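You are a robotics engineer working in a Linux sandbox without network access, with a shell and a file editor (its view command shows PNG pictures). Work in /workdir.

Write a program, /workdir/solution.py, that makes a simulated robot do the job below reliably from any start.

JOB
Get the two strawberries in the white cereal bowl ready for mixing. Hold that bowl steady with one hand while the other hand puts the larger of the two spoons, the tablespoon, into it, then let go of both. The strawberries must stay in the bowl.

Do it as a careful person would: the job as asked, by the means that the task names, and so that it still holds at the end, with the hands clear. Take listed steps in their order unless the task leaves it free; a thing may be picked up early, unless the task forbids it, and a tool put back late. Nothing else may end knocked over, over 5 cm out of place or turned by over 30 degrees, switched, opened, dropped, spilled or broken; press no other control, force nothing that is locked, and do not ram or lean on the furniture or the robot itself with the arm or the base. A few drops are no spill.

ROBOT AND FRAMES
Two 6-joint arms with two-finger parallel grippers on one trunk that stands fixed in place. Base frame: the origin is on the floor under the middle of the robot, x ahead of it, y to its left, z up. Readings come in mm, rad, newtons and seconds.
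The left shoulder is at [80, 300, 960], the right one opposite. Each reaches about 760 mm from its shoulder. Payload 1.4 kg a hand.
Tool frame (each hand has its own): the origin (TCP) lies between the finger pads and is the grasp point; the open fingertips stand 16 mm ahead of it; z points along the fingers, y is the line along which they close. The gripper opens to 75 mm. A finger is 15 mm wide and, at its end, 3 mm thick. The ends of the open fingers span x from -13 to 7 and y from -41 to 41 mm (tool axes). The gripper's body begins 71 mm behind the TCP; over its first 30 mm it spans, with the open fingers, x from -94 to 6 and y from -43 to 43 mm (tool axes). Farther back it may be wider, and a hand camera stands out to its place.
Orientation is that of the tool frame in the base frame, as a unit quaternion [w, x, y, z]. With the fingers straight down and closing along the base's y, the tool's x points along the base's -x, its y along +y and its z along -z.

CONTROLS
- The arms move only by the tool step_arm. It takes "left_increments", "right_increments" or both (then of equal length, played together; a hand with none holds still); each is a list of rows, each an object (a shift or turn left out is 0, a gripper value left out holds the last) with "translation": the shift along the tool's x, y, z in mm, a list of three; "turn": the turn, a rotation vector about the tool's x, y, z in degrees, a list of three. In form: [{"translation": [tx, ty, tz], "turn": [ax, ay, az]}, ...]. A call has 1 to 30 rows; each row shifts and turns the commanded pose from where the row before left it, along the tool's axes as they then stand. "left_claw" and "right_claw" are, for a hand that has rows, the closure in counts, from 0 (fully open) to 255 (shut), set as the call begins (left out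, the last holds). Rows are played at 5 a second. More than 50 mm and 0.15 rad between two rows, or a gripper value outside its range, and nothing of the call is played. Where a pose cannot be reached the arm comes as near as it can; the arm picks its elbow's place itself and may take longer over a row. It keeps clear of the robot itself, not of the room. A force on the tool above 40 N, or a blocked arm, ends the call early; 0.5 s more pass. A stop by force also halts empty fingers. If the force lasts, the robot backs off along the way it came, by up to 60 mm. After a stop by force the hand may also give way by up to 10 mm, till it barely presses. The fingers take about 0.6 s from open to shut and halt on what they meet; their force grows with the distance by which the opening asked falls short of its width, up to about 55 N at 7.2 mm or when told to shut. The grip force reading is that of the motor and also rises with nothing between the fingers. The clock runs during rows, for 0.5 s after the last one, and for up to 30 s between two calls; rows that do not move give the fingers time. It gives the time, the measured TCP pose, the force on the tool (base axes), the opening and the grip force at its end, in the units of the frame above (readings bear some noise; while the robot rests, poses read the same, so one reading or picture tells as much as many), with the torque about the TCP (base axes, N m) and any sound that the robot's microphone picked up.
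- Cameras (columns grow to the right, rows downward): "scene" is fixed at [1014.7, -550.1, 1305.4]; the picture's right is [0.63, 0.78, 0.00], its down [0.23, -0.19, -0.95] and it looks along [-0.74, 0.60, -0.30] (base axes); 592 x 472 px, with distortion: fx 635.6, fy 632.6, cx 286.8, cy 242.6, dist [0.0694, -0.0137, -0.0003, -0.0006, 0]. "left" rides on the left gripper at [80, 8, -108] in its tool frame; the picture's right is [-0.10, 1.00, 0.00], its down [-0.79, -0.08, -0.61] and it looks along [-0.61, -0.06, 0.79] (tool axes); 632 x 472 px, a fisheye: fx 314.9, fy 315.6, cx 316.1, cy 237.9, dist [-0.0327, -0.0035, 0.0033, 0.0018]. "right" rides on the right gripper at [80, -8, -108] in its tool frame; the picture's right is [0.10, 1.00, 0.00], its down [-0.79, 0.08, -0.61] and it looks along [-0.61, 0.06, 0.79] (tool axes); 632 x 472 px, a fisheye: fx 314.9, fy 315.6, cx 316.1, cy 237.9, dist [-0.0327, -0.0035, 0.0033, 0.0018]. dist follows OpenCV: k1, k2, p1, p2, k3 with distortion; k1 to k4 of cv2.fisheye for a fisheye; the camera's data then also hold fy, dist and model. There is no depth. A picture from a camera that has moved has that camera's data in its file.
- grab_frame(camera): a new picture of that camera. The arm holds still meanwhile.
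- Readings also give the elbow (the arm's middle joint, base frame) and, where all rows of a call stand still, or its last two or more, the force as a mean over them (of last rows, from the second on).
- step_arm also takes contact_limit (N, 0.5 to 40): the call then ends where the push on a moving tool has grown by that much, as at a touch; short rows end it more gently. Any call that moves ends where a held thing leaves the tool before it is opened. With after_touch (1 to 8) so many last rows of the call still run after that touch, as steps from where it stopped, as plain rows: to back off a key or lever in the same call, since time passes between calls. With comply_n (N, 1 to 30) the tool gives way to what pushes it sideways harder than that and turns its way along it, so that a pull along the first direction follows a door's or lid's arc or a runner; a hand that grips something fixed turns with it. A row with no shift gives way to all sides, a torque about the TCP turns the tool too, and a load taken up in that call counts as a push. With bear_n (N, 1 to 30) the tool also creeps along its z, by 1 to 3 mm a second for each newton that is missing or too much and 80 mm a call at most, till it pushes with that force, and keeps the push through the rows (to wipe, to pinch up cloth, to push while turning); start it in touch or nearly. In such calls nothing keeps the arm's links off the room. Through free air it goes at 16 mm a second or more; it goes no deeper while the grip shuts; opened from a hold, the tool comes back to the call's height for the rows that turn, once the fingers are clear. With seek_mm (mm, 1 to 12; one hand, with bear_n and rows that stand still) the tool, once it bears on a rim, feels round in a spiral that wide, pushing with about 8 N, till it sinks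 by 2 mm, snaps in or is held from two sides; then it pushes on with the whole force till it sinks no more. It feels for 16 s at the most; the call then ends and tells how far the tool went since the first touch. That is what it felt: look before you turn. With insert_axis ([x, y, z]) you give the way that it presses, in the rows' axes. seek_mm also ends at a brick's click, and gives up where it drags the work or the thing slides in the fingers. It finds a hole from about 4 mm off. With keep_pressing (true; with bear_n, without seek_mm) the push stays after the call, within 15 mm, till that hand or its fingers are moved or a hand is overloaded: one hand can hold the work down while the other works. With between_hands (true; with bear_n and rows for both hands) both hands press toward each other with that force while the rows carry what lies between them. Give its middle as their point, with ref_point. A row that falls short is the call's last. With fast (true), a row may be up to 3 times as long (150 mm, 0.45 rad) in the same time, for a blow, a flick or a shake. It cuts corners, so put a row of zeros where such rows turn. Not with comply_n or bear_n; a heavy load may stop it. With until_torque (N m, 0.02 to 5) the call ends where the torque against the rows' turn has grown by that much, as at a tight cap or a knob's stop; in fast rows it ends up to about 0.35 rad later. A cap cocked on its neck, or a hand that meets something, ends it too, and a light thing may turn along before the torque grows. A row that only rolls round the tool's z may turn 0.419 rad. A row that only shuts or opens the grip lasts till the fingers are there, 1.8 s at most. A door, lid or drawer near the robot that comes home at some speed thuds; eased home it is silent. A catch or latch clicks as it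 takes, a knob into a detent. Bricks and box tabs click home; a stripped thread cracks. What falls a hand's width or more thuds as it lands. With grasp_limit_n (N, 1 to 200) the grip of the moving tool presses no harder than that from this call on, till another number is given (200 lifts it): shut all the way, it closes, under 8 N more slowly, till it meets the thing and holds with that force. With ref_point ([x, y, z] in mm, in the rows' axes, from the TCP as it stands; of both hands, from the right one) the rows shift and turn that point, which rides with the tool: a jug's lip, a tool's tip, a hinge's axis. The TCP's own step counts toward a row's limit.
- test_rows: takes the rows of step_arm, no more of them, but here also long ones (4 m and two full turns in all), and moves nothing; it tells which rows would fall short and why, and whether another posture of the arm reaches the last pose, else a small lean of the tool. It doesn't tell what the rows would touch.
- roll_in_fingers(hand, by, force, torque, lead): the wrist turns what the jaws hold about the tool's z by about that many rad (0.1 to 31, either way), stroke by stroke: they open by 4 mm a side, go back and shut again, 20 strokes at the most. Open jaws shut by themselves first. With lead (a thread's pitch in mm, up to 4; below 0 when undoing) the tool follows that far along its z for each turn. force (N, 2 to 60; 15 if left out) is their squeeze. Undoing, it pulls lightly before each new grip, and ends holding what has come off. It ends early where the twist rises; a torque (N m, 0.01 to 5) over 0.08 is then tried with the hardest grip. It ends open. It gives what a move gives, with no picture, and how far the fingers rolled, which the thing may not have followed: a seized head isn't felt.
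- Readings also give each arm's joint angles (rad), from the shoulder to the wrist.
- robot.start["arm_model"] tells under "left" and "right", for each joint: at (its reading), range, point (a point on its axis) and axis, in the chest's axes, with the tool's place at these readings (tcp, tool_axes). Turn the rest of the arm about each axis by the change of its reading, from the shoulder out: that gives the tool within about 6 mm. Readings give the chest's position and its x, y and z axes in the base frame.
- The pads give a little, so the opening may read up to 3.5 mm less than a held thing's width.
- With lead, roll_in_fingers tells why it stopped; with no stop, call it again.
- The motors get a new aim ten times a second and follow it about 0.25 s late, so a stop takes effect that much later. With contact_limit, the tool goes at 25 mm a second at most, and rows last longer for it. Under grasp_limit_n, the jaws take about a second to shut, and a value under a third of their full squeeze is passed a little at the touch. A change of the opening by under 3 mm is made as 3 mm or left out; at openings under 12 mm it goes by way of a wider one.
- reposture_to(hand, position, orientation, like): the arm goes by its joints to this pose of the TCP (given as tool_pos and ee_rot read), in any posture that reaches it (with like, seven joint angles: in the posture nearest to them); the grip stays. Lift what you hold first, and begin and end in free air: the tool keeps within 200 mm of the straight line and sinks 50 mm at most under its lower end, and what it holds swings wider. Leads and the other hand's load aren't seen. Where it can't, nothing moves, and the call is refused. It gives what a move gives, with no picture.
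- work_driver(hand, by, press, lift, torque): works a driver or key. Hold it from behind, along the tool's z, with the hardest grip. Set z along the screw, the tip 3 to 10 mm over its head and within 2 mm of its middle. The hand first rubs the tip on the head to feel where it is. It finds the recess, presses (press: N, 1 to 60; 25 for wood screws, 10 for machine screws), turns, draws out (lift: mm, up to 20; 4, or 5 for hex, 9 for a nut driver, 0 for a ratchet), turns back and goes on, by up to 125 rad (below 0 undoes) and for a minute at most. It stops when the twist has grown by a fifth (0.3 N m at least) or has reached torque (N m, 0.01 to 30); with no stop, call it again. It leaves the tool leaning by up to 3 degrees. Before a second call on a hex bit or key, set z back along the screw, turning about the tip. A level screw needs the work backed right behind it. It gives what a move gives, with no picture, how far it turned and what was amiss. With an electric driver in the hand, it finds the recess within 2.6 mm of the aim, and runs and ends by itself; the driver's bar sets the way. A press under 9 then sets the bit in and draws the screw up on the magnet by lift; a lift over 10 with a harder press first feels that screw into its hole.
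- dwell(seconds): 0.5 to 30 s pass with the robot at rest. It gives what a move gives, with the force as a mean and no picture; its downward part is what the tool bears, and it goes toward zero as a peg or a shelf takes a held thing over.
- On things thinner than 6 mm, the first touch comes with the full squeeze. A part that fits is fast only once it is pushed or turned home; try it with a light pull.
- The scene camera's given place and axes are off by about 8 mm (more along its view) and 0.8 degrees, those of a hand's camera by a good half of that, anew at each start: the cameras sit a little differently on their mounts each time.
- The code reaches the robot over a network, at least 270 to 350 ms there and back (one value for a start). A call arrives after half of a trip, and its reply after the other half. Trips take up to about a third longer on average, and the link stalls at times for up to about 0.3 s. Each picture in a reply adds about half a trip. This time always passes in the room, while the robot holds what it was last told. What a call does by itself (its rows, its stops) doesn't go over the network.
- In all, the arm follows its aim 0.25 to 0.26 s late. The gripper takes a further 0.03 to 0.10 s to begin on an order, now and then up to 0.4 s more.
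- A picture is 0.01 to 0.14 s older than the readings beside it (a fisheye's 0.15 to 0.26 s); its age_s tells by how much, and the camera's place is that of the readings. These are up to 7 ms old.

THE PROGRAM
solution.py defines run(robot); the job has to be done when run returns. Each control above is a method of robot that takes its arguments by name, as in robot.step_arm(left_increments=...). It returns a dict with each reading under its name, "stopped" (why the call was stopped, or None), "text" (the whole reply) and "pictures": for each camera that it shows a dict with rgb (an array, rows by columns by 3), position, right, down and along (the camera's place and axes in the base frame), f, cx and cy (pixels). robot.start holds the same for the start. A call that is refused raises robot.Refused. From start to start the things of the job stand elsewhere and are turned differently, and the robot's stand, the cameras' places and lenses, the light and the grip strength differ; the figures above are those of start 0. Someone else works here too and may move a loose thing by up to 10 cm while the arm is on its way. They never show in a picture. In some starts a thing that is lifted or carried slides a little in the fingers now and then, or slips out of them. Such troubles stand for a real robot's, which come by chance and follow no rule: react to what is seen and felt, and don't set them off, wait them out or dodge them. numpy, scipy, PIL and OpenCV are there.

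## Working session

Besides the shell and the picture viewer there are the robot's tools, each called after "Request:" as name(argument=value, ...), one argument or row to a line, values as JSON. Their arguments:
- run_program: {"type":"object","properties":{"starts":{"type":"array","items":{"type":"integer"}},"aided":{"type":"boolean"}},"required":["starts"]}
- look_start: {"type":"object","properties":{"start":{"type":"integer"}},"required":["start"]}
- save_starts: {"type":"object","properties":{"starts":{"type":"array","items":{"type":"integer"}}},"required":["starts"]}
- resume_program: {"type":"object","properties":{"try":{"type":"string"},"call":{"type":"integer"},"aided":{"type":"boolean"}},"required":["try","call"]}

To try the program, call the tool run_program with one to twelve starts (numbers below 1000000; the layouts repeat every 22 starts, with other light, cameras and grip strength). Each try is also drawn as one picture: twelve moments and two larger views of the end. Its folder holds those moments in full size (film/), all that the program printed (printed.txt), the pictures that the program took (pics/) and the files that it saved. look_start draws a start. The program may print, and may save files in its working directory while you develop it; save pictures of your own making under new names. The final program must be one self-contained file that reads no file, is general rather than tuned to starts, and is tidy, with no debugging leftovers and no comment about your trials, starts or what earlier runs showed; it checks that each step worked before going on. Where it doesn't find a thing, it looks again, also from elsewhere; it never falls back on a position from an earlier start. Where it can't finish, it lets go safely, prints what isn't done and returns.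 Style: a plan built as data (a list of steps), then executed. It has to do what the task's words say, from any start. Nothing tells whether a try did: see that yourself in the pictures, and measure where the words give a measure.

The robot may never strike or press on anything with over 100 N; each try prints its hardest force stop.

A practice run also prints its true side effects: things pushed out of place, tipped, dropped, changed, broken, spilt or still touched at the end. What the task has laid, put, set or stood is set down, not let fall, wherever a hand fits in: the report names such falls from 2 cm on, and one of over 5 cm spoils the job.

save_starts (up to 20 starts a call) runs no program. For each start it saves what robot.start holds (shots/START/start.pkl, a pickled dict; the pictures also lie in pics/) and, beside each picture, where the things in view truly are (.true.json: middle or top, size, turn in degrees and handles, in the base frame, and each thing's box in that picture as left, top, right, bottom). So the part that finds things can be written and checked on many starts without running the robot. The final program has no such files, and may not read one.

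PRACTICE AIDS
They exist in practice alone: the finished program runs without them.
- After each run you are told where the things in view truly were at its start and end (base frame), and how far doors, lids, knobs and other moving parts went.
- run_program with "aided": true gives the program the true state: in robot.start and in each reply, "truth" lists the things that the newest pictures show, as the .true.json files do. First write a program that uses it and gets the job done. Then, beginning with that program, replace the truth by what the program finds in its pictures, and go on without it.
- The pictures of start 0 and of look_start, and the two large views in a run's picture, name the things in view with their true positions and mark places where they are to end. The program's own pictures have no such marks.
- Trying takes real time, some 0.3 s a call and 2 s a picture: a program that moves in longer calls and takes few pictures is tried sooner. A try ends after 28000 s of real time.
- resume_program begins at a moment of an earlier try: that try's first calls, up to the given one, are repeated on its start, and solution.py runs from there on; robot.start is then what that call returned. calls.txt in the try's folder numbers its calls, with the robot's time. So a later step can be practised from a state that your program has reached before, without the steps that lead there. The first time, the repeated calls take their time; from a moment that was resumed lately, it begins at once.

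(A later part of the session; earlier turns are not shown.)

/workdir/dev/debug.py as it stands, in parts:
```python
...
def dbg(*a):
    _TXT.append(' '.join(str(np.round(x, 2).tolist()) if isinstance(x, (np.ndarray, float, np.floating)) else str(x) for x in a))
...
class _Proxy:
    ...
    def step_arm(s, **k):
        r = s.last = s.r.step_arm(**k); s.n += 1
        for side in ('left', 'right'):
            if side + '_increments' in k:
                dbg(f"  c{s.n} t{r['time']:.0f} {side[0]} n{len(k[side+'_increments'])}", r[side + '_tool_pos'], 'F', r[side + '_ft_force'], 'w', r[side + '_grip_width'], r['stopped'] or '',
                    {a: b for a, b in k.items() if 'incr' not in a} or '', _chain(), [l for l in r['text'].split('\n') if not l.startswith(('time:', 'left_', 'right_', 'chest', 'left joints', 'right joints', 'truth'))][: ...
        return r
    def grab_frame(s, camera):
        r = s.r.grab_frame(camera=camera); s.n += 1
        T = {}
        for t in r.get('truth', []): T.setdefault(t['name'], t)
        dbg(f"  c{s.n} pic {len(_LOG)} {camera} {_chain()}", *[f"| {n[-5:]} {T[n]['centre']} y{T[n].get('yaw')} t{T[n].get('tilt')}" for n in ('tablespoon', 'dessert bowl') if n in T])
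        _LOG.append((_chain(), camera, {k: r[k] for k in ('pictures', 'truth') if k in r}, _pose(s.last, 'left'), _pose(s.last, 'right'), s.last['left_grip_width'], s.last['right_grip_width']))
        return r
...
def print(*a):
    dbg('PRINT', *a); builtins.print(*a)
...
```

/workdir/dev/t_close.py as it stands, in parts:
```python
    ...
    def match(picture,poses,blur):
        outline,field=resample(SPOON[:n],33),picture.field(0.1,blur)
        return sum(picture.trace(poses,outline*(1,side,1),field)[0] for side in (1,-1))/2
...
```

Request:
run_program(
  starts=[1004,1008,1005,1009],
  aided=true,
)

```text
start 1004: the program ran to its end; ended at 739 s after 306 calls; force stops 0; side effects: spoon on the floor; spoon was dropped, not set down; tablespoon was let fall 84 cm into its place; picture: runs/020_start1004/film.png
truly, at the start (base frame, mm): tablespoon middle [488.0, 67.0, 910.0], turned 172.0 degrees; dessert bowl middle [500.0, -150.0, 934.0], turned -90.0 degrees; strawberry middle [482.0, -157.0, 921.0], turned -62.0 degrees; right island cupboard door middle [429.0, -229.0, 511.0], turned to 0.0 degrees (shut 0.0, open 108.0); left island cupboard door middle [429.0, 129.0, 511.0], turned to 0.0 degrees (shut 0.0, open 108.0); top cutlery unit drawer middle [628.0, 532.0, 780.0], slid to 0.0 (shut 0.0, open 475.0)
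truly, at the end (base frame, mm): tablespoon middle [247.0, 209.0, 10.0], turned -66.0 degrees; dessert bowl middle [500.0, -150.0, 934.0], turned -90.0 degrees; strawberry middle [482.0, -157.0, 921.0], turned -62.0 degrees; strawberry middle [516.0, -136.0, 921.0], turned -79.0 degrees; strawberry top middle [828.0, 240.0, 907.0], turned -90.0 degrees; strawberry middle [840.0, 395.0, 914.0], turned -74.0 degrees; strawberry clamshell middle [845.0, 371.0, 918.0], turned -81.0 degrees; strawberry middle [854.0, 350.0, 915.0], turned -106.0 degrees; strawberry top middle [841.0, 215.0, 907.0], turned -84.0 degrees; strawberry top middle [853.0, 250.0, 906.0], turned -34.0 degrees; strawberry top middle [863.0, 280.0, 911.0], turned -90.0 degrees; teaspoon middle [715.0, -450.0, 907.0], turned -15.0 degrees; clamshell lid middle [865.0, 246.0, 913.0], turned to 180.0 degrees (shut 0.0, open 180.0); strawberry top middle [871.0, 229.0, 911.0], turned -111.0 degrees; strawberry middle [892.0, 403.0, 914.0], turned -71.0 degrees; strawberry middle [897.0, 356.0, 915.0], turned 76.0 degrees
truly, parts that move: right island cupboard door turns from 0 (shut) to 108 (open) degrees: 0 at the start, 0 to 0 on the way, 0 at the end; left island cupboard door turns from 0 (shut) to 108 (open) degrees: 0 at the start, 0 to 0 on the way, 0 at the end; top cutlery unit drawer slides from 0 (shut) to 475 (open) mm: 0 at the start, 0 to 0 on the way, 0 at the end; top utensil unit drawer slides from 0 (shut) to 475 (open) mm: 0 at the start, 0 to 0 on the way, 0 at the end; clamshell lid turns from 0 (shut) to 180 (open) degrees: 180 at the start, 180 to 180 on the way, 180 at the end
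Could not lay the tablespoon handy: the tablespoon is not to be seen.
Could not find the tablespoon: the tablespoon is not to be seen.
Could not find the tablespoon: the tablespoon is not to be seen.
Could not find the tablespoon: the tablespoon is not to be seen.
Could not find the tablespoon: the tablespoon is not to be seen.
Could not find the tablespoon: the tablespoon is not to be seen.
Could not find the tablespoon: the tablespoon is not to be seen.
Could not find the tablespoon: the tablespoon is not to be seen.
Not done: find the tablespoon; lay the tablespoon handy; make room at the bowl; hold the bowl; bring the tablespoon over the bowl; lay the tablespoon in the bowl; let go of the tablespoon; let go of the bowl

start 1008: the program ran to its end; ended at 156 s after 77 calls; force stops 0; side effects: none; picture: runs/020_start1008/film.png
truly, at the start (base frame, mm): tablespoon middle [456.0, 232.0, 910.0], turned -152.0 degrees; dessert bowl middle [500.0, -100.0, 934.0], turned -90.0 degrees; strawberry middle [482.0, -107.0, 921.0], turned -62.0 degrees; top cutlery unit drawer middle [628.0, 582.0, 780.0], slid to 0.0 (shut 0.0, open 475.0); right island cupboard door middle [429.0, -179.0, 511.0], turned to 0.0 degrees (shut 0.0, open 108.0)
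truly, at the end (base frame, mm): tablespoon middle [481.0, -62.0, 954.0], turned -56.0 degrees; dessert bowl middle [501.0, -99.0, 934.0], turned -91.0 degrees; strawberry middle [489.0, -118.0, 921.0], turned -67.0 degrees; strawberry middle [516.0, -84.0, 921.0], turned -77.0 degrees; strawberry slice middle [772.0, -36.0, 964.0], turned -121.0 degrees; strawberry slice middle [766.0, 7.0, 958.0], turned 0.0 degrees; strawberry slice middle [776.0, -16.0, 956.0], turned 68.0 degrees; strawberry slice middle [796.0, -30.0, 958.0], turned 11.0 degrees; strawberry slice middle [777.0, 23.0, 956.0], turned 157.0 degrees; strawberry slice middle [804.0, 9.0, 959.0], turned -82.0 degrees; strawberry slice middle [790.0, 38.0, 950.0], turned -47.0 degrees; strawberry slice middle [816.0, -28.0, 955.0], turned -32.0 degrees; glass bowl middle [807.0, 4.0, 943.0], turned -90.0 degrees; cutting board middle [800.0, 0.0, 909.0], turned -90.0 degrees; strawberry slice middle [822.0, -5.0, 960.0], turned 126.0 degrees; strawberry slice middle [807.0, 32.0, 956.0], turned 110.0 degrees
truly, parts that move: top cutlery unit drawer slides from 0 (shut) to 475 (open) mm: 0 at the start, 0 to 0 on the way, 0 at the end; right island cupboard door turns from 0 (shut) to 108 (open) degrees: 0 at the start, 0 to 0 on the way, 0 at the end; top utensil unit drawer slides from 0 (shut) to 475 (open) mm: 0 at the start, 0 to 0 on the way, 0 at the end; clamshell lid turns from 0 (shut) to 180 (open) degrees: 180 at the start, 180 to 180 on the way, 180 at the end
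Done: the tablespoon is in the bowl with the strawberries.

start 1005: the program ran to its end; ended at 260 s after 134 calls; force stops 0; side effects: none; picture: runs/020_start1005/film.png
truly, at the start (base frame, mm): tablespoon middle [420.0, 220.0, 910.0], turned 174.0 degrees; dessert bowl middle [500.0, -50.0, 934.0], turned -90.0 degrees; strawberry middle [482.0, -57.0, 921.0], turned -62.0 degrees; right island cupboard door middle [429.0, -129.0, 511.0], turned to 0.0 degrees (shut 0.0, open 108.0); top cutlery unit drawer middle [628.0, 632.0, 780.0], slid to 0.0 (shut 0.0, open 475.0); top utensil unit drawer middle [628.0, -532.0, 780.0], slid to 0.0 (shut 0.0, open 475.0)
truly, at the end (base frame, mm): tablespoon middle [481.0, -8.0, 954.0], turned -61.0 degrees; dessert bowl middle [501.0, -49.0, 934.0], turned -91.0 degrees; strawberry middle [480.0, -58.0, 921.0], turned -77.0 degrees; strawberry middle [517.0, -33.0, 921.0], turned -77.0 degrees; strawberry slice middle [772.0, 14.0, 964.0], turned -121.0 degrees; strawberry slice middle [804.0, 59.0, 959.0], turned -82.0 degrees; glass bowl middle [807.0, 54.0, 943.0], turned -90.0 degrees; cutting board middle [800.0, 50.0, 909.0], turned -90.0 degrees; strawberry slice middle [822.0, 45.0, 960.0], turned 126.0 degrees; strawberry slice middle [807.0, 82.0, 956.0], turned 110.0 degrees; strawberry slice middle [835.0, 52.0, 970.0], turned -155.0 degrees; teaspoon middle [715.0, -350.0, 907.0], turned -15.0 degrees; strawberry slice middle [837.0, 69.0, 955.0], turned 4.0 degrees; strawberry slice middle [844.0, 66.0, 960.0], turned 86.0 degrees
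truly, parts that move: right island cupboard door turns from 0 (shut) to 108 (open) degrees: 0 at the start, 0 to 0 on the way, 0 at the end; top cutlery unit drawer slides from 0 (shut) to 475 (open) mm: 0 at the start, 0 to 0 on the way, 0 at the end; top utensil unit drawer slides from 0 (shut) to 475 (open) mm: 0 at the start, 0 to 0 on the way, 0 at the end; clamshell lid turns from 0 (shut) to 180 (open) degrees: 180 at the start, 180 to 180 on the way, 180 at the end; left island cupboard door turns from 0 (shut) to 108 (open) degrees: 0 at the start, 0 to 0 on the way, 0 at the end
Could not lay the tablespoon handy: the left arm stopped in row 12 (left hand): the held thing left the tool; the commanded pose is now the measured one.
Could not lay the tablespoon handy: the left arm stopped in row 10 (left hand): the held thing left the tool; the commanded pose is now the measured one.
Done: the tablespoon is in the bowl with the strawberries.

start 1009: the program ran to its end; ended at 657 s after 273 calls; force stops 0; side effects: spoon on the floor; spoon was dropped, not set down; tablespoon was let fall 89 cm into its place; picture: runs/020_start1009/film.png
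truly, at the start (base frame, mm): tablespoon middle [550.0, 121.0, 910.0], turned 101.0 degrees; dessert bowl middle [600.0, -200.0, 934.0], turned -90.0 degrees; strawberry middle [582.0, -207.0, 921.0], turned -62.0 degrees; strawberry middle [616.0, -186.0, 921.0], turned -79.0 degrees; top cutlery unit drawer middle [728.0, 482.0, 780.0], slid to 0.0 (shut 0.0, open 475.0); right island cupboard door middle [529.0, -279.0, 511.0], turned to 0.0 degrees (shut 0.0, open 108.0)
truly, at the end (base frame, mm): tablespoon middle [238.0, 164.0, 10.0], turned -87.0 degrees; dessert bowl middle [600.0, -200.0, 934.0], turned -90.0 degrees; strawberry middle [582.0, -207.0, 921.0], turned -62.0 degrees; strawberry middle [616.0, -186.0, 921.0], turned -79.0 degrees; top cutlery unit drawer middle [728.0, 482.0, 780.0], slid to 0.0 (shut 0.0, open 475.0); strawberry middle [940.0, 345.0, 914.0], turned -74.0 degrees; strawberry clamshell middle [945.0, 321.0, 918.0], turned -81.0 degrees; strawberry top middle [928.0, 190.0, 907.0], turned -90.0 degrees; strawberry middle [954.0, 300.0, 915.0], turned -106.0 degrees; strawberry top middle [953.0, 200.0, 906.0], turned -34.0 degrees; strawberry top middle [963.0, 230.0, 911.0], turned -90.0 degrees; clamshell lid middle [965.0, 196.0, 913.0], turned to 180.0 degrees (shut 0.0, open 180.0); strawberry middle [992.0, 353.0, 914.0], turned -71.0 degrees; strawberry top middle [971.0, 179.0, 911.0], turned -111.0 degrees; strawberry middle [997.0, 306.0, 915.0], turned 76.0 degrees
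truly, parts that move: top cutlery unit drawer slides from 0 (shut) to 475 (open) mm: 0 at the start, 0 to 0 on the way, 0 at the end; right island cupboard door turns from 0 (shut) to 108 (open) degrees: 0 at the start, 0 to 0 on the way, 0 at the end; clamshell lid turns from 0 (shut) to 180 (open) degrees: 180 at the start, 180 to 180 on the way, 180 at the end; left island cupboard door turns from 0 (shut) to 108 (open) degrees: 0 at the start, 0 to 0 on the way, 0 at the end
Could not lay the tablespoon handy: the left arm stopped in row 11 (left hand): the held thing left the tool; the commanded pose is now the measured one.
Could not find the tablespoon: the tablespoon is not to be seen.
Could not find the tablespoon: the tablespoon is not to be seen.
Could not find the tablespoon: the tablespoon is not to be seen.
Could not find the tablespoon: the tablespoon is not to be seen.
Could not find the tablespoon: the tablespoon is not to be seen.
Could not find the tablespoon: the tablespoon is not to be seen.
Could not find the tablespoon: the tablespoon is not to be seen.
Not done: find the tablespoon; lay the tablespoon handy; make room at the bowl; hold the bowl; bring the tablespoon over the bowl; lay the tablespoon in the bowl; let go of the tablespoon; let go of the bowl
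```

```bash
cd /workdir/dev; python sumry.py 020 | cut -c1-600; for s in 1004 1009; do echo "=== $s"; grep -v "     lag\|   lies" ../runs/020_start$s/dbg.txt | sed 's/ |  bowl.*//' | cut -c1-230 | awk '/PRINT/{n++} {print} n>=1{exit}' | tail -n +12 | head -90; done
```

```text
1004 L14 S0.52 shift (-52,-30,0,180) -90 99.29 0 s0.57T s0.57T w1.2 t87 S0.08 S0.03 S0.05 S0.05 S0.07 S0.05 S0.04 S0.08 S0.03 S0.04 S0.05 S0.07 S0.05 S0.12 ! the tablespoon is not to be S0.08 S0.04 S0.05 S0.05 S0.07 S0.05 S0.13 S0.08 S0.03 S0.04 S0.06 S0.06 S0.05 S0.12 ! the tablespoon is not to be S0.08 S0.04 S0.04 S0.06 S0.07 S0.04 S0.12 S0.08 S0.04 S0.04 S0.06 S0.08 S0.05 S0.05 ! the tablespoon is not to be S0.07 S0.03 S0.05 S0.05 S0.08 S0.05 S0.04 S0.08 S0.04 S0.04 S0.05 S0.07 S0.05 S0.04 ! the tablespoon is not to be S0.07 S0.03 S0.04 S0.06 S0.07 S0.05 S0.04 S0.08 S0.04 S0.05 S0.06 S0.08 
1005 L15 S0.41 shift (-52,-5,5,180) 50 -124 0 s0.39T s0.42T w14.4 t3 ! the held thing left the too S0.37 S0.31 S0.39 shift (-52,0,-5,180) 50 -100.5 0 s0.5T s0.51T w15.6 t3 ! the held thing left the too S0.4 shift (-52,0,0,180) 50 -68.9 0 s0.46T s0.51T w14.4 t3 S0.47 way (42,-62,20) s0.47T s0.47F w13.7 t4 r0.67 r0.68 ck0.62/212.98 in0.47 DONE END rel (-20,41) z954 t21 bowl moved (1,1) y-91.0
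1008 L18 S0.54 shift (-52,-15,0,180) 50 -160.19 0 s0.48T s0.4T w16.2 t3 S0.53 way (45,-57,20) s0.46T s0.5F w13.0 t2 r0.74 r0.63 ck0.68/414.29 in0.38 DONE END rel (-20,37) z954 t19 bowl moved (1,1) y-91.0
1009 L19 S0.5 shift (-52,-40,-5,180) 80 -22.42 0 s0.46T s0.44T w1.1 t81 ! the held thing left the too S0.05 S0.06 S0.11 S0.2 S0.13 S0.15 S0.22 S0.11 S0.09 S0.12 S0.2 S0.14 S0.16 S0.18 ! the tablespoon is not to be S0.05 S0.06 S0.12 S0.18 S0.14 S0.15 S0.21 S0.07 S0.06 S0.11 S0.2 S0.14 S0.16 S0.24 ! the tablespoon is not to be S0.08 S0.06 S0.11 S0.2 S0.14 S0.16 S0.22 S0.13 S0.06 S0.11 S0.18 S0.13 S0.15 S0.21 ! the tablespoon is not to be S0.08 S0.07 S0.12 S0.16 S0.15 S0.15 S0.21 S0.08 S0.06 S0.12 S0.19 S0.13 S0.15 S0.18 ! the tablespoon is not to be S0.06 S0.06 S0.12 S0.18 S0.13 S0.15 S0.23 S0.0
=== 1004
  c9 pic 2 left look<find_counter_edge<execute | spoon [488.0, 67.0, 910.0] y172.0 t4
mount left [3.32, 4.99, -2.37] 0.52
edge 340.59
hold (-135, 0, 0)
ways [(51, -57, 20), (54, -62, 20), (57, -62, 20), (60, -62, 20), (48, -57, 17), (63, -62, 20), (66, -62, 20), (69, -62, 20), (45, -57, 14), (72, -62, 20)]
  c10 pic 3 scene scene<spoon_hints<locate<find_spoon | spoon [488.0, 67.0, 910.0] y172.0 t4
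scene spoon [479.37, 59.84, 900.0] 170.51 0.53
  c11 t25 l n7 [434.7, 89.3, 1043.5] F [-5.4, 3.8, -4.3] w 75.2  {'left_claw': 0} travel<point_at<locate 
  c12 pic 4 left look<locate<find_spoon<execute | spoon [488.0, 67.0, 910.0] y172.0 t4
see_spoon [489.66, 67.61, 897.5] 170.71 0.52
shift (-52.0, -30, 0, 180) -90 99.29 0
  c13 t30 l n8 [540.2, 58.8, 959.7] F [5.2, -4.0, 1.7] w 75.2   travel<take_spoon<lay_spoon_handy 
  c14 pic 5 left look<sight_spoon<take_spoon<lay_spoon_handy | spoon [488.0, 67.0, 910.0] y172.0 t4
sight_spoon [-7.31, -2.99, 0.0] 0.24 z -2.19 0.15 0.57 True
  c15 t32 l n3 [548.6, 60.8, 944.5] F [3.3, -2.6, 1.6] w 40.0  {'left_claw': 119} take_spoon<lay_spoon_handy<execute 
  c16 pic 6 left look<sight_spoon<take_spoon<lay_spoon_handy | spoon [488.0, 67.0, 910.0] y172.0 t4
sight_spoon [0.3, 0.0, 0.0] 0.83 z -1.67 0.15 0.57 True
  c17 t34 l n3 [546.7, 61.4, 926.7] F [6.2, -2.9, 2.1] w 28.0  {'left_claw': 160} move<steer<take_spoon 
  c18 t36 l n4 [548.1, 60.5, 918.8] F [5.8, -3.6, 2.5] w 28.0   move<steer<take_spoon 
  c19 t38 l n3 [548.1, 60.3, 918.5] F [5.4, -3.1, 4.4] w 28.0   move<feel_down<take_spoon 
touch [-0.94, -0.77, -1.36] [0.02, -0.79, 1.64]
  c20 t39 l n3 [548.1, 60.7, 918.8] F [-4.0, 2.1, -1.4] w 28.0   move<ease_up<take_spoon 
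  c21 t40 l n2 [547.8, 60.7, 921.7] F [-2.4, 2.0, -2.0] w 28.0   move<ease_up<take_spoon 
  c22 t43 l n8 [548.6, 60.3, 928.2] F [-5.0, 1.9, -2.3] w 1.2  {'left_claw': 255, 'grasp_limit_n': 200} fingers<take_spoon<lay_spoon_handy 
  c23 pic 7 left look<take_spoon<lay_spoon_handy<execute | spoon [495.0, 79.0, 919.0] y159.0 t87
sag 8.51 lift 17.0 31
  c24 t45 l n3 [541.1, 61.9, 932.7] F [11.8, -6.4, 2.0] w 1.2   carry<lay_spoon_handy<execute 
  c25 pic 8 left look<carry<lay_spoon_handy<execute | spoon [489.0, 82.0, 923.0] y159.0 t87
  c26 t52 l n30 [389.9, 274.4, 941.8] F [-0.4, -0.7, -0.6] w 1.2   carry<lay_spoon_handy<execute 
  c27 pic 9 left look<carry<lay_spoon_handy<execute | spoon [380.0, 219.0, 933.0] y-102.0 t87
  c28 t55 l n5 [392.2, 273.6, 926.2] F [0.8, -0.4, 3.7] w 1.2   move<lay_spoon_handy<execute 
  c29 t56 l n3 [392.3, 273.6, 926.0] F [2.5, -2.0, 7.5] w 1.2   move<feel_down<lay_spoon_handy 
  c30 t58 l n4 [391.7, 273.2, 926.1] F [-0.1, -0.1, 0.2] w 45.6  {'left_claw': 99, 'grasp_limit_n': 200} fingers<release_spoon<lay_spoon_handy ['heard: thud']
     LEANT -11.51 3.2
  c31 t61 l n7 [390.0, 273.4, 1004.8] F [-0.3, -0.2, -1.4] w 45.6   move<rise<release_spoon 
  c32 t67 l n25 [354.5, 232.0, 1042.9] F [3.7, -0.7, 2.7] w 74.8  {'left_claw': 0} travel<point_at<locate 
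  c33 pic 10 left look<locate<find_spoon<lay_spoon_handy | spoon [247.0, 209.0, 10.0] y-66.0 t4
see_spoon [336.78, 371.45, 898.73] 85.91 0.08
  c34 pic 11 scene scene<spoon_hints<locate<find_spoon | spoon [247.0, 209.0, 10.0] y-66.0 t4
scene spoon [588.52, -29.12, 900.0] 5.69 0.09
  c35 t73 l n5 [413.6, 184.8, 1045.8] F [-8.8, 2.0, -5.7] w 74.8  {'left_claw': 0} travel<point_at<locate 
  c36 pic 12 left look<locate<find_spoon<lay_spoon_handy | spoon [247.0, 209.0, 10.0] y-66.0 t4
see_spoon [553.94, 248.3, 898.75] -78.64 0.03
  c37 t78 l n7 [407.8, 53.5, 1042.7] F [-5.2, 3.7, -3.1] w 74.8  {'left_claw': 0} travel<point_at<locate 
  c38 pic 13 left look<locate<find_spoon<lay_spoon_handy | spoon [247.0, 209.0, 10.0] y-66.0 t4
see_spoon [443.16, -138.01, 902.06] -83.65 0.05
  c39 t84 l n12 [411.9, 319.0, 1040.6] F [-2.5, -0.1, -2.1] w 74.8  {'left_claw': 0} travel<point_at<locate 
  c40 pic 14 left look<locate<find_spoon<lay_spoon_handy | spoon [247.0, 209.0, 10.0] y-66.0 t4
see_spoon [559.95, 171.28, 899.19] 138.45 0.05
  c41 t89 l n8 [497.0, 190.3, 1035.5] F [-5.7, 2.3, -4.1] w 74.8  {'left_claw': 0} travel<point_at<locate 
  c42 pic 15 left look<locate<find_spoon<lay_spoon_handy | spoon [247.0, 209.0, 10.0] y-66.0 t4
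see_spoon [642.17, 225.69, 899.7] -30.46 0.07
  c43 t94 l n7 [493.6, 58.8, 1032.8] F [-6.3, 4.2, -2.7] w 74.8  {'left_claw': 0} travel<point_at<locate 
  c44 pic 16 left look<locate<find_spoon<lay_spoon_handy | spoon [247.0, 209.0, 10.0] y-66.0 t4
see_spoon [683.66, 122.6, 898.08] 71.41 0.05
  c45 t99 l n12 [507.3, 320.9, 1043.9] F [-3.3, -0.6, -1.9] w 74.8  {'left_claw': 0} travel<point_at<locate 
  c46 pic 17 left look<locate<find_spoon<lay_spoon_handy | spoon [247.0, 209.0, 10.0] y-66.0 t4
see_spoon [567.11, 409.14, 899.0] -4.53 0.04
  c47 t104 l n9 [357.6, 231.1, 1044.1] F [6.5, -0.1, 3.2] w 74.8  {'left_claw': 0} travel<point_at<locate 
  c48 pic 18 left look<locate<find_spoon<lay_spoon_handy | spoon [247.0, 209.0, 10.0] y-66.0 t4
see_spoon [336.94, 364.8, 898.22] 85.46 0.08
  c49 pic 19 scene scene<spoon_hints<locate<find_spoon | spoon [247.0, 209.0, 10.0] y-66.0 t4
scene spoon [588.81, -34.1, 900.0] 8.83 0.11
  c50 t111 l n5 [412.8, 182.8, 1046.4] F [-6.0, 2.3, -4.5] w 74.8  {'left_claw': 0} travel<point_at<locate 
  c51 pic 20 left look<locate<find_spoon<lay_spoon_handy | spoon [247.0, 209.0, 10.0] y-66.0 t4
see_spoon [556.86, 245.97, 897.54] -78.62 0.03
  c52 t116 l n7 [408.7, 54.2, 1041.8] F [-3.5, 4.0, -1.9] w 74.8  {'left_claw': 0} travel<point_at<locate 
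  c53 pic 21 left look<locate<find_spoon<lay_spoon_handy | spoon [247.0, 209.0, 10.0] y-66.0 t4
see_spoon [342.32, 12.92, 899.54] -80.41 0.04
  c54 t122 l n12 [412.5, 319.8, 1043.0] F [-1.4, -0.9, -0.7] w 74.8  {'left_claw': 0} travel<point_at<locate 
  c55 pic 22 left look<locate<find_spoon<lay_spoon_handy | spoon [247.0, 209.0, 10.0] y-66.0 t4
see_spoon [559.52, 173.31, 900.41] 139.99 0.05
  c56 t126 l n8 [497.4, 191.1, 1037.8] F [-5.7, 0.7, -3.6] w 74.8  {'left_claw': 0} travel<point_at<locate 
  c57 pic 23 left look<locate<find_spoon<lay_spoon_handy | spoon [247.0, 209.0, 10.0] y-66.0 t4
see_spoon [643.89, 223.5, 898.04] -27.98 0.07
  c58 t131 l n7 [492.1, 60.6, 1031.4] F [-5.4, 4.6, -3.8] w 74.8  {'left_claw': 0} travel<point_at<locate 
  c59 pic 24 left look<locate<find_spoon<lay_spoon_handy | spoon [247.0, 209.0, 10.0] y-66.0 t4
see_spoon [662.15, 148.03, 895.62] 47.71 0.05
  c60 t137 l n12 [509.8, 319.8, 1041.5] F [-6.2, -0.6, -4.5] w 74.8  {'left_claw': 0} travel<point_at<locate 
  c61 pic 25 left look<locate<find_spoon<lay_spoon_handy | spoon [247.0, 209.0, 10.0] y-66.0 t4
see_spoon [630.26, 487.77, 906.8] 80.21 0.12
PRINT Could not lay the tablespoon handy: the tablespoon is not to be seen.
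=== 1009
  c7 t15 r n10 [393.1, -375.1, 1051.3] F [1.8, -0.1, 0.3] w 75.1   travel<stand_aside<right_aside 
     LEANT 0.59 4.14
  c8 t18 l n13 [454.1, 171.0, 1072.5] F [-4.9, 2.9, -4.3] w 75.1  {'left_claw': 0} travel<find_counter_edge<execute 
  c9 pic 2 left look<find_counter_edge<execute | spoon [550.0, 121.0, 910.0] y101.0 t4
mount left [0.37, -1.17, 1.01] 0.51
edge 440.8
hold (-135, 15, 0)
ways [(72, -47, 20), (69, -47, 17), (66, -47, 14)]
  c10 pic 3 scene scene<spoon_hints<locate<find_spoon | spoon [550.0, 121.0, 910.0] y101.0 t4
scene spoon [550.61, 121.24, 900.0] 102.87 0.4
  c11 t24 l n6 [491.1, 147.4, 1039.9] F [-0.6, 0.5, 0.4] w 75.1  {'left_claw': 0} travel<point_at<locate 
  c12 pic 4 left look<locate<find_spoon<execute | spoon [550.0, 121.0, 910.0] y101.0 t4
see_spoon [550.54, 119.52, 893.26] 102.42 0.5
shift (-52.0, -40, -5, 180) 80 -22.42 0
  c13 t31 l n17 [553.3, 67.3, 952.3] F [0.8, -0.3, -3.0] w 75.1   travel<take_spoon<lay_spoon_handy 
  c14 pic 5 left look<sight_spoon<take_spoon<lay_spoon_handy | spoon [550.0, 121.0, 910.0] y101.0 t4
sight_spoon [-0.74, 0.58, 0.0] -0.34 z -5.32 0.1 0.46 True
  c15 t33 l n2 [557.9, 65.5, 939.5] F [8.1, -3.0, 2.7] w 40.0  {'left_claw': 119} take_spoon<lay_spoon_handy<execute 
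  c16 pic 6 left look<sight_spoon<take_spoon<lay_spoon_handy | spoon [550.0, 121.0, 910.0] y101.0 t4
sight_spoon [0.15, -0.27, 0.0] -0.43 z -10.94 0.25 0.44 True
  c17 t35 l n2 [558.7, 66.7, 934.0] F [0.3, -0.9, 0.2] w 28.1  {'left_claw': 160} move<steer<take_spoon 
  c18 t37 l n5 [562.6, 68.9, 917.9] F [-0.1, -0.5, 0.7] w 28.1   move<steer<take_spoon 
  c19 t38 l n3 [564.1, 68.8, 916.7] F [0.3, -1.6, 2.6] w 28.1   move<feel_down<take_spoon 
touch [0.21, 3.0, -0.6] [2.79, 1.13, 0.59]
  c20 t40 l n3 [563.0, 70.5, 917.9] F [-5.8, 1.4, -1.2] w 28.1   move<ease_up<take_spoon 
  c21 t41 l n2 [562.5, 70.6, 918.1] F [-4.5, 0.0, -1.7] w 28.1   move<ease_up<take_spoon 
  c22 t44 l n8 [567.0, 69.6, 926.6] F [-0.3, 0.6, 0.7] w 1.1  {'left_claw': 255, 'grasp_limit_n': 200} fingers<take_spoon<lay_spoon_handy 
  c23 pic 7 left look<take_spoon<lay_spoon_handy<execute | spoon [546.0, 109.0, 917.0] y116.0 t81
sag 4.73 lift 17.0 14
  c24 t46 l n3 [560.1, 70.3, 929.1] F [-1.2, 1.7, -2.4] w 1.1   carry<lay_spoon_handy<execute 
  c25 pic 8 left look<carry<lay_spoon_handy<execute | spoon [539.0, 111.0, 918.0] y116.0 t83
  c26 t49 l n13 [492.0, 167.8, 940.2] F [-0.9, -1.4, -1.1] w 0.0 stopped in row 11 (left hand): the held thing left the tool; the commanded pose is now the measured one  carry<lay_spoon_handy<execute ['heard: thud', 'stopped in ro
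PRINT Could not lay the tablespoon handy: the left arm stopped in row 11 (left hand): the held thing left the tool; the commanded pose is now the measured one.
```

View /workdir/runs/020_start1004/film.png

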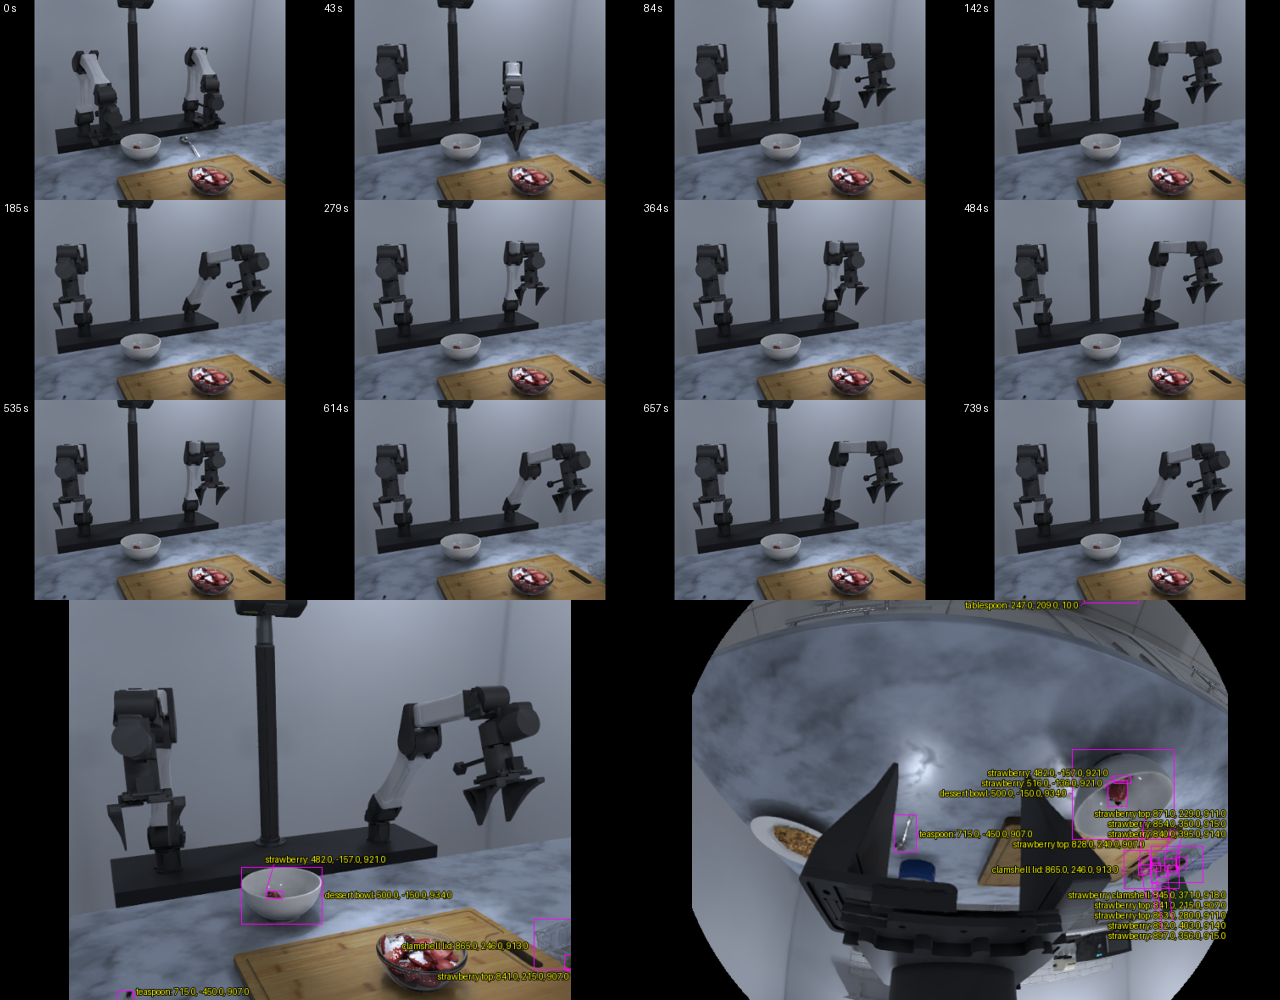

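```bash
cd /workdir && cat > solution.py <<'EOF'
def run(robot):
    def show(tag, r):
        p = robot.grab_frame(camera="left")
        t = [t for t in p.get("truth", []) if t["name"] == "tablespoon"]
        print(tag, "w", r["left_grip_width"], "f", r["left_finger_force"], "z", r["left_tool_pos"][2],
              t and (t[0]["centre"], t[0].get("yaw"), t[0].get("tilt")))
    show("start", robot.start)
    for force in (5, 9, 14, 20, 30, 200):
        r = robot.step_arm(left_increments=[{}] * 12, left_claw=255, grasp_limit_n=force)
        show(force, r)
EOF
sed -n 19,23p runs/020_start1004/calls.txt
```

```text
19 37.6 s step_arm
20 39.0 s step_arm
21 40.3 s step_arm
22 42.9 s step_arm
23 43.2 s grab_frame
```

Request:
resume_program(
  try="020_start1004",
  call=21,
  aided=true,
)

```text
start 1004: the program ran to its end; ended at 64 s after 13 calls; force stops 0; side effects: spoon is still touched; picture: runs/021_start1004/film.png
truly, at the start (base frame, mm): tablespoon middle [488.0, 67.0, 910.0], turned 172.0 degrees; dessert bowl middle [500.0, -150.0, 934.0], turned -90.0 degrees; strawberry middle [482.0, -157.0, 921.0], turned -62.0 degrees; right island cupboard door middle [429.0, -229.0, 511.0], turned to 0.0 degrees (shut 0.0, open 108.0); left island cupboard door middle [429.0, 129.0, 511.0], turned to 0.0 degrees (shut 0.0, open 108.0); top cutlery unit drawer middle [628.0, 532.0, 780.0], slid to 0.0 (shut 0.0, open 475.0)
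truly, at the end (base frame, mm): tablespoon middle [520.0, 65.0, 910.0], turned 171.0 degrees; dessert bowl middle [500.0, -150.0, 934.0], turned -90.0 degrees; strawberry middle [516.0, -136.0, 921.0], turned -79.0 degrees; strawberry middle [482.0, -157.0, 921.0], turned -62.0 degrees; strawberry slice middle [766.0, -43.0, 958.0], turned 0.0 degrees; strawberry slice middle [777.0, -27.0, 956.0], turned 157.0 degrees; strawberry slice middle [776.0, -66.0, 956.0], turned 68.0 degrees; strawberry slice middle [791.0, -46.0, 954.0], turned -1.0 degrees; strawberry slice middle [772.0, -86.0, 964.0], turned -121.0 degrees; strawberry slice middle [804.0, -41.0, 959.0], turned -82.0 degrees; strawberry slice middle [807.0, -18.0, 956.0], turned 110.0 degrees; strawberry slice middle [815.0, -9.0, 951.0], turned -86.0 degrees; cutting board middle [800.0, -50.0, 909.0], turned -90.0 degrees; glass bowl middle [807.0, -46.0, 943.0], turned -90.0 degrees; strawberry slice middle [796.0, -80.0, 958.0], turned 11.0 degrees; strawberry slice middle [822.0, -55.0, 960.0], turned 126.0 degrees
truly, parts that move: right island cupboard door turns from 0 (shut) to 108 (open) degrees: 0 at the start, 0 to 0 on the way, 0 at the end; left island cupboard door turns from 0 (shut) to 108 (open) degrees: 0 at the start, 0 to 0 on the way, 0 at the end; top cutlery unit drawer slides from 0 (shut) to 475 (open) mm: 0 at the start, 0 to 0 on the way, 0 at the end; top utensil unit drawer slides from 0 (shut) to 475 (open) mm: 0 at the start, 0 to 0 on the way, 0 at the end
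start w 28.0 f 0.1 z 921.5 ([488.0, 67.0, 910.0], 172.0, 4)
5 w 12.4 f 6.7 z 924.8 ([520.0, 64.0, 910.0], 171.0, 2)
9 w 12.4 f 6.2 z 924.8 ([520.0, 65.0, 910.0], 171.0, 2)
14 w 12.0 f 13.8 z 924.8 ([520.0, 65.0, 910.0], 171.0, 2)
20 w 12.0 f 19.5 z 924.8 ([520.0, 65.0, 910.0], 171.0, 2)
30 w 11.6 f 29.4 z 924.8 ([520.0, 65.0, 910.0], 171.0, 2)
200 w 11.6 f 50.2 z 924.8 ([520.0, 65.0, 910.0], 171.0, 2)
```

Request:
resume_program(
  try="020_start1009",
  call=21,
  aided=true,
)

```text
start 1009: the program ran to its end; ended at 66 s after 13 calls; force stops 0; side effects: spoon is still touched; picture: runs/022_start1009/film.png
truly, at the start (base frame, mm): tablespoon middle [550.0, 121.0, 910.0], turned 101.0 degrees; dessert bowl middle [600.0, -200.0, 934.0], turned -90.0 degrees; strawberry middle [582.0, -207.0, 921.0], turned -62.0 degrees; strawberry middle [616.0, -186.0, 921.0], turned -79.0 degrees; top cutlery unit drawer middle [728.0, 482.0, 780.0], slid to 0.0 (shut 0.0, open 475.0); right island cupboard door middle [529.0, -279.0, 511.0], turned to 0.0 degrees (shut 0.0, open 108.0)
truly, at the end (base frame, mm): tablespoon middle [557.0, 124.0, 910.0], turned 105.0 degrees; dessert bowl middle [600.0, -200.0, 934.0], turned -90.0 degrees; strawberry middle [616.0, -186.0, 921.0], turned -79.0 degrees; strawberry middle [582.0, -207.0, 921.0], turned -62.0 degrees; strawberry slice middle [866.0, -93.0, 958.0], turned 0.0 degrees; strawberry slice middle [877.0, -77.0, 956.0], turned 157.0 degrees; cutting board middle [900.0, -100.0, 909.0], turned -90.0 degrees; glass bowl middle [907.0, -96.0, 943.0], turned -90.0 degrees; strawberry top middle [928.0, 190.0, 907.0], turned -90.0 degrees; strawberry slice middle [935.0, -98.0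, 970.0], turned -155.0 degrees; left island cupboard door middle [529.0, 79.0, 511.0], turned to 0.0 degrees (shut 0.0, open 108.0); clamshell lid middle [965.0, 196.0, 913.0], turned to 180.0 degrees (shut 0.0, open 180.0); strawberry top middle [963.0, 230.0, 911.0], turned -90.0 degrees
truly, parts that move: top cutlery unit drawer slides from 0 (shut) to 475 (open) mm: 0 at the start, 0 to 0 on the way, 0 at the end; right island cupboard door turns from 0 (shut) to 108 (open) degrees: 0 at the start, 0 to 0 on the way, 0 at the end; clamshell lid turns from 0 (shut) to 180 (open) degrees: 180 at the start, 180 to 180 on the way, 180 at the end; left island cupboard door turns from 0 (shut) to 108 (open) degrees: 0 at the start, 0 to 0 on the way, 0 at the end
start w 28.1 f 0.1 z 918.1 ([550.0, 121.0, 910.0], 101.0, 4)
5 w 0.2 f 0.0 z 922.6 ([557.0, 124.0, 910.0], 105.0, 4)
9 w 0.2 f 0.0 z 922.6 ([558.0, 124.0, 910.0], 105.0, 4)
14 w 0.2 f 0.0 z 922.6 ([558.0, 124.0, 910.0], 105.0, 4)
20 w 0.2 f 0.0 z 922.7 ([558.0, 124.0, 910.0], 105.0, 4)
30 w 0.2 f 0.0 z 922.7 ([558.0, 124.0, 910.0], 105.0, 4)
200 w 0.2 f 0.0 z 922.7 ([557.0, 124.0, 910.0], 105.0, 4)
```

```bash
cd /workdir/runs && ls 021_start1004/pics 022_start1009/pics | grep png | tr '\n' ' '; python - <<'EOF'
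import cv2, numpy as np, glob
rows=[]
for d in ('021_start1004','022_start1009'):
    ps=sorted(glob.glob(d+'/pics/*_left.png'))[-7:-5]
    rows.append(np.hstack([cv2.resize(cv2.imread(p)[0:330,150:480],None,fx=1.8,fy=1.8,interpolation=cv2.INTER_CUBIC) for p in ps]))
cv2.imwrite('/workdir/dev/m0.png',np.vstack(rows))
EOF
```

```text
029_left.png 032_left.png 034_left.png 037_left.png 039_left.png 042_left.png 044_left.png 029_left.png 032_left.png 034_left.png 037_left.png 039_left.png 042_left.png 044_left.png 
```

View /workdir/dev/m0.png

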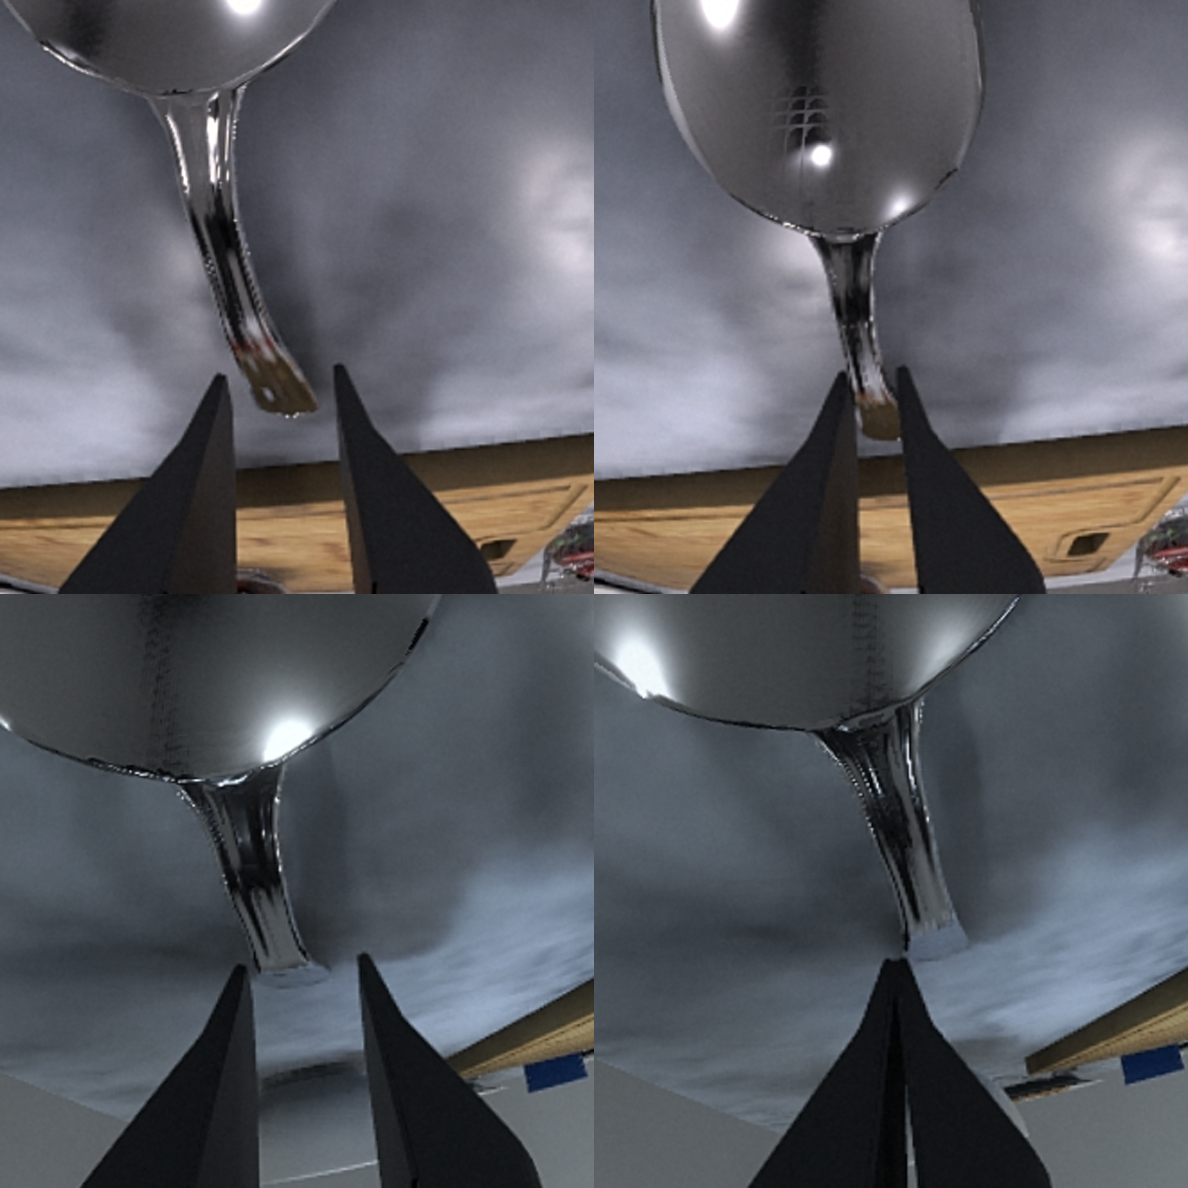

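```bash
cd /workdir/dev && cat > t_rise.py <<'EOF'
import glob,re,numpy as np
R=[]
for p in sorted(glob.glob('/workdir/runs/0[12]*_start*/dbg.txt')):
    if int(p.split('/')[-2][:3])<14: continue
    L=open(p).read().split('\n'); g=None; z=None; zs=[]
    for l in L:
        if l.startswith('shift ('): g=('S',)+eval(l[6:l.index(')')+1])
        if l.startswith('way ('): g=('W',-52,eval(l[4:])[0],0,0)
        m=re.match(r'  c\d+ t\d+ l n\d+ (\[.*?\]) F (\[.*?\]) w (\S+)',l)
        if m:
            pos=eval(m[1])
            if 'feel_down<take' in l: z=pos[2]; zs=[]; fz=eval(m[2])[2]
            if 'ease_up' in l: zs.append(round(pos[2]-z,1))
            if 'fingers<take' in l: R.append((g,p.split('/')[-2],fz,zs,round(pos[2]-z,1),float(m[3])))
W=[r for r in R if r[0][0]=='W']
print('W',len(W),'rise at close',np.percentile([r[4] for r in W],[0,10,50,90,100]),'after ease',np.percentile([r[3][-1] for r in W],[0,10,50,90,100]),'first step',np.percentile([r[3][0] for r in W],[0,10,50,90,100]),'steps',np.bincount([len(r[3]) for r in W]),'w',np.percentile([r[5] for r in W],[0,10,50,90,100]))
for r in sorted((r for r in R if r[0][0]=='S'),key=lambda r:(r[0][1],r[0][2])): print(*[int(x) for x in r[0][1:]],*r[1:])
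EOF
python t_rise.py
cat > /workdir/solution.py <<'EOF'
def run(robot):
    def show(tag, r):
        p = robot.grab_frame(camera="left")
        t = [t for t in p.get("truth", []) if t["name"] == "tablespoon"]
        print(tag, "w", r["left_grip_width"], "f", r["left_finger_force"], r["left_tool_pos"], r["left_ft_force"],
              t and (t[0]["centre"], t[0].get("yaw"), t[0].get("tilt")))
    show("start", robot.start)
    show("wait", robot.step_arm(left_increments=[{}] * 8))
    show("shut", robot.step_arm(left_increments=[{}] * 8, left_claw=255, grasp_limit_n=200))
EOF
```

```text
W 44 rise at close [1.   1.2  2.15 3.3  6.3 ] after ease [1.2 1.2 1.5 2.8 5.2] first step [0.2 0.2 0.4 0.6 0.8] steps [ 0  0  0 20 18  5  1] w [ 2.5  11.56 13.   14.4  15.9 ]
-52 -40 -5 180 020_start1009 2.6 [1.2, 1.4] 9.9 1.1
-52 -35 0 180 017_start212 6.0 [0.3, 0.9, 2.2] 5.2 1.4
-52 -30 0 180 020_start1004 4.4 [0.3, 3.2] 9.7 1.2
-52 -15 10 0 016_start199 7.4 [0.3, 2.0] 2.1 1.7
-52 -15 0 180 016_start200 4.8 [0.4, 2.3] 3.2 15.3
-52 -15 0 180 017_start200 5.7 [0.2, 2.6] 4.5 15.4
-52 -15 0 180 017_start216 6.2 [0.2, 3.2] 4.5 15.5
-52 -15 10 0 018_start221 8.9 [0.4, 0.4, 0.5, 0.7, 1.9] 3.0 1.6
-52 -15 0 180 020_start1008 3.8 [0.8, 1.3] 1.6 16.2
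-52 -10 0 180 016_start207 7.4 [0.3, 0.8, 3.6] 3.7 15.3
-52 -5 5 180 017_start213 6.0 [0.2, 2.2] 2.2 14.7
-52 -5 5 180 017_start213 6.1 [0.3, 0.6, 3.1] 3.2 14.7
-52 -5 5 180 020_start1005 8.0 [0.3, 0.4, 1.5] 3.8 14.4
-52 0 15 0 016_start198 6.4 [0.3, 0.4, 2.5] 3.0 13.7
-52 0 -5 0 017_start211 6.8 [0.5, 0.6, 4.5] 4.5 14.0
-52 0 -5 180 020_start1005 9.4 [0.3, 0.4, 0.5, 2.8] 2.8 15.6
-52 0 0 180 020_start1005 7.9 [0.3, 0.4, 0.7, 3.9] 4.2 14.4
-52 5 0 0 018_start241 3.7 [0.3, 1.7] 1.9 13.8
-52 10 -5 0 014_start173 7.3 [0.3, 0.4, 0.6, 3.9] 4.7 13.5
-52 10 -5 0 017_start217 7.5 [0.3, 0.4, 1.1, 4.2] 4.3 13.3
-52 15 0 0 014_start176 5.8 [0.5, 2.7] 2.7 13.8
-52 20 0 0 016_start198 6.3 [1.1, 3.3] 3.8 13.0
-38 -30 0 0 017_start217 5.2 [0.3, 0.4, 0.4, 3.7] 3.2 12.6
-38 5 10 0 018_start220 7.1 [0.3, 0.6, 3.9] 4.1 11.3
-29 5 10 0 014_start154 5.1 [0.3, 2.6] 4.6 10.1
-29 5 10 0 014_start176 7.1 [0.1, 0.2, 1.8] 8.6 2.2
-15 -40 -15 180 014_start173 2.8 [0.5, 0.8, 2.2] 4.8 2.7
-15 -25 0 180 014_start168 6.2 [0.3, 3.5] 4.4 9.9
-15 -5 10 0 014_start155 7.7 [0.2, 0.4, 1.5] 1.8 7.8
-15 -5 0 180 015_start185 7.1 [0.3, 0.5, 2.7] 2.7 9.9
-15 -5 0 180 015_start191 5.9 [0.3, 0.8, 4.7] 4.8 9.5
-15 0 5 0 015_start183 4.7 [0.3, 1.8] 5.7 8.4
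-15 0 0 0 015_start187 9.3 [0.2, 0.3, 0.3, 2.5] 3.3 8.3
-15 5 -5 0 015_start189 7.2 [0.3, 0.9, 4.4] 4.3 7.2
```

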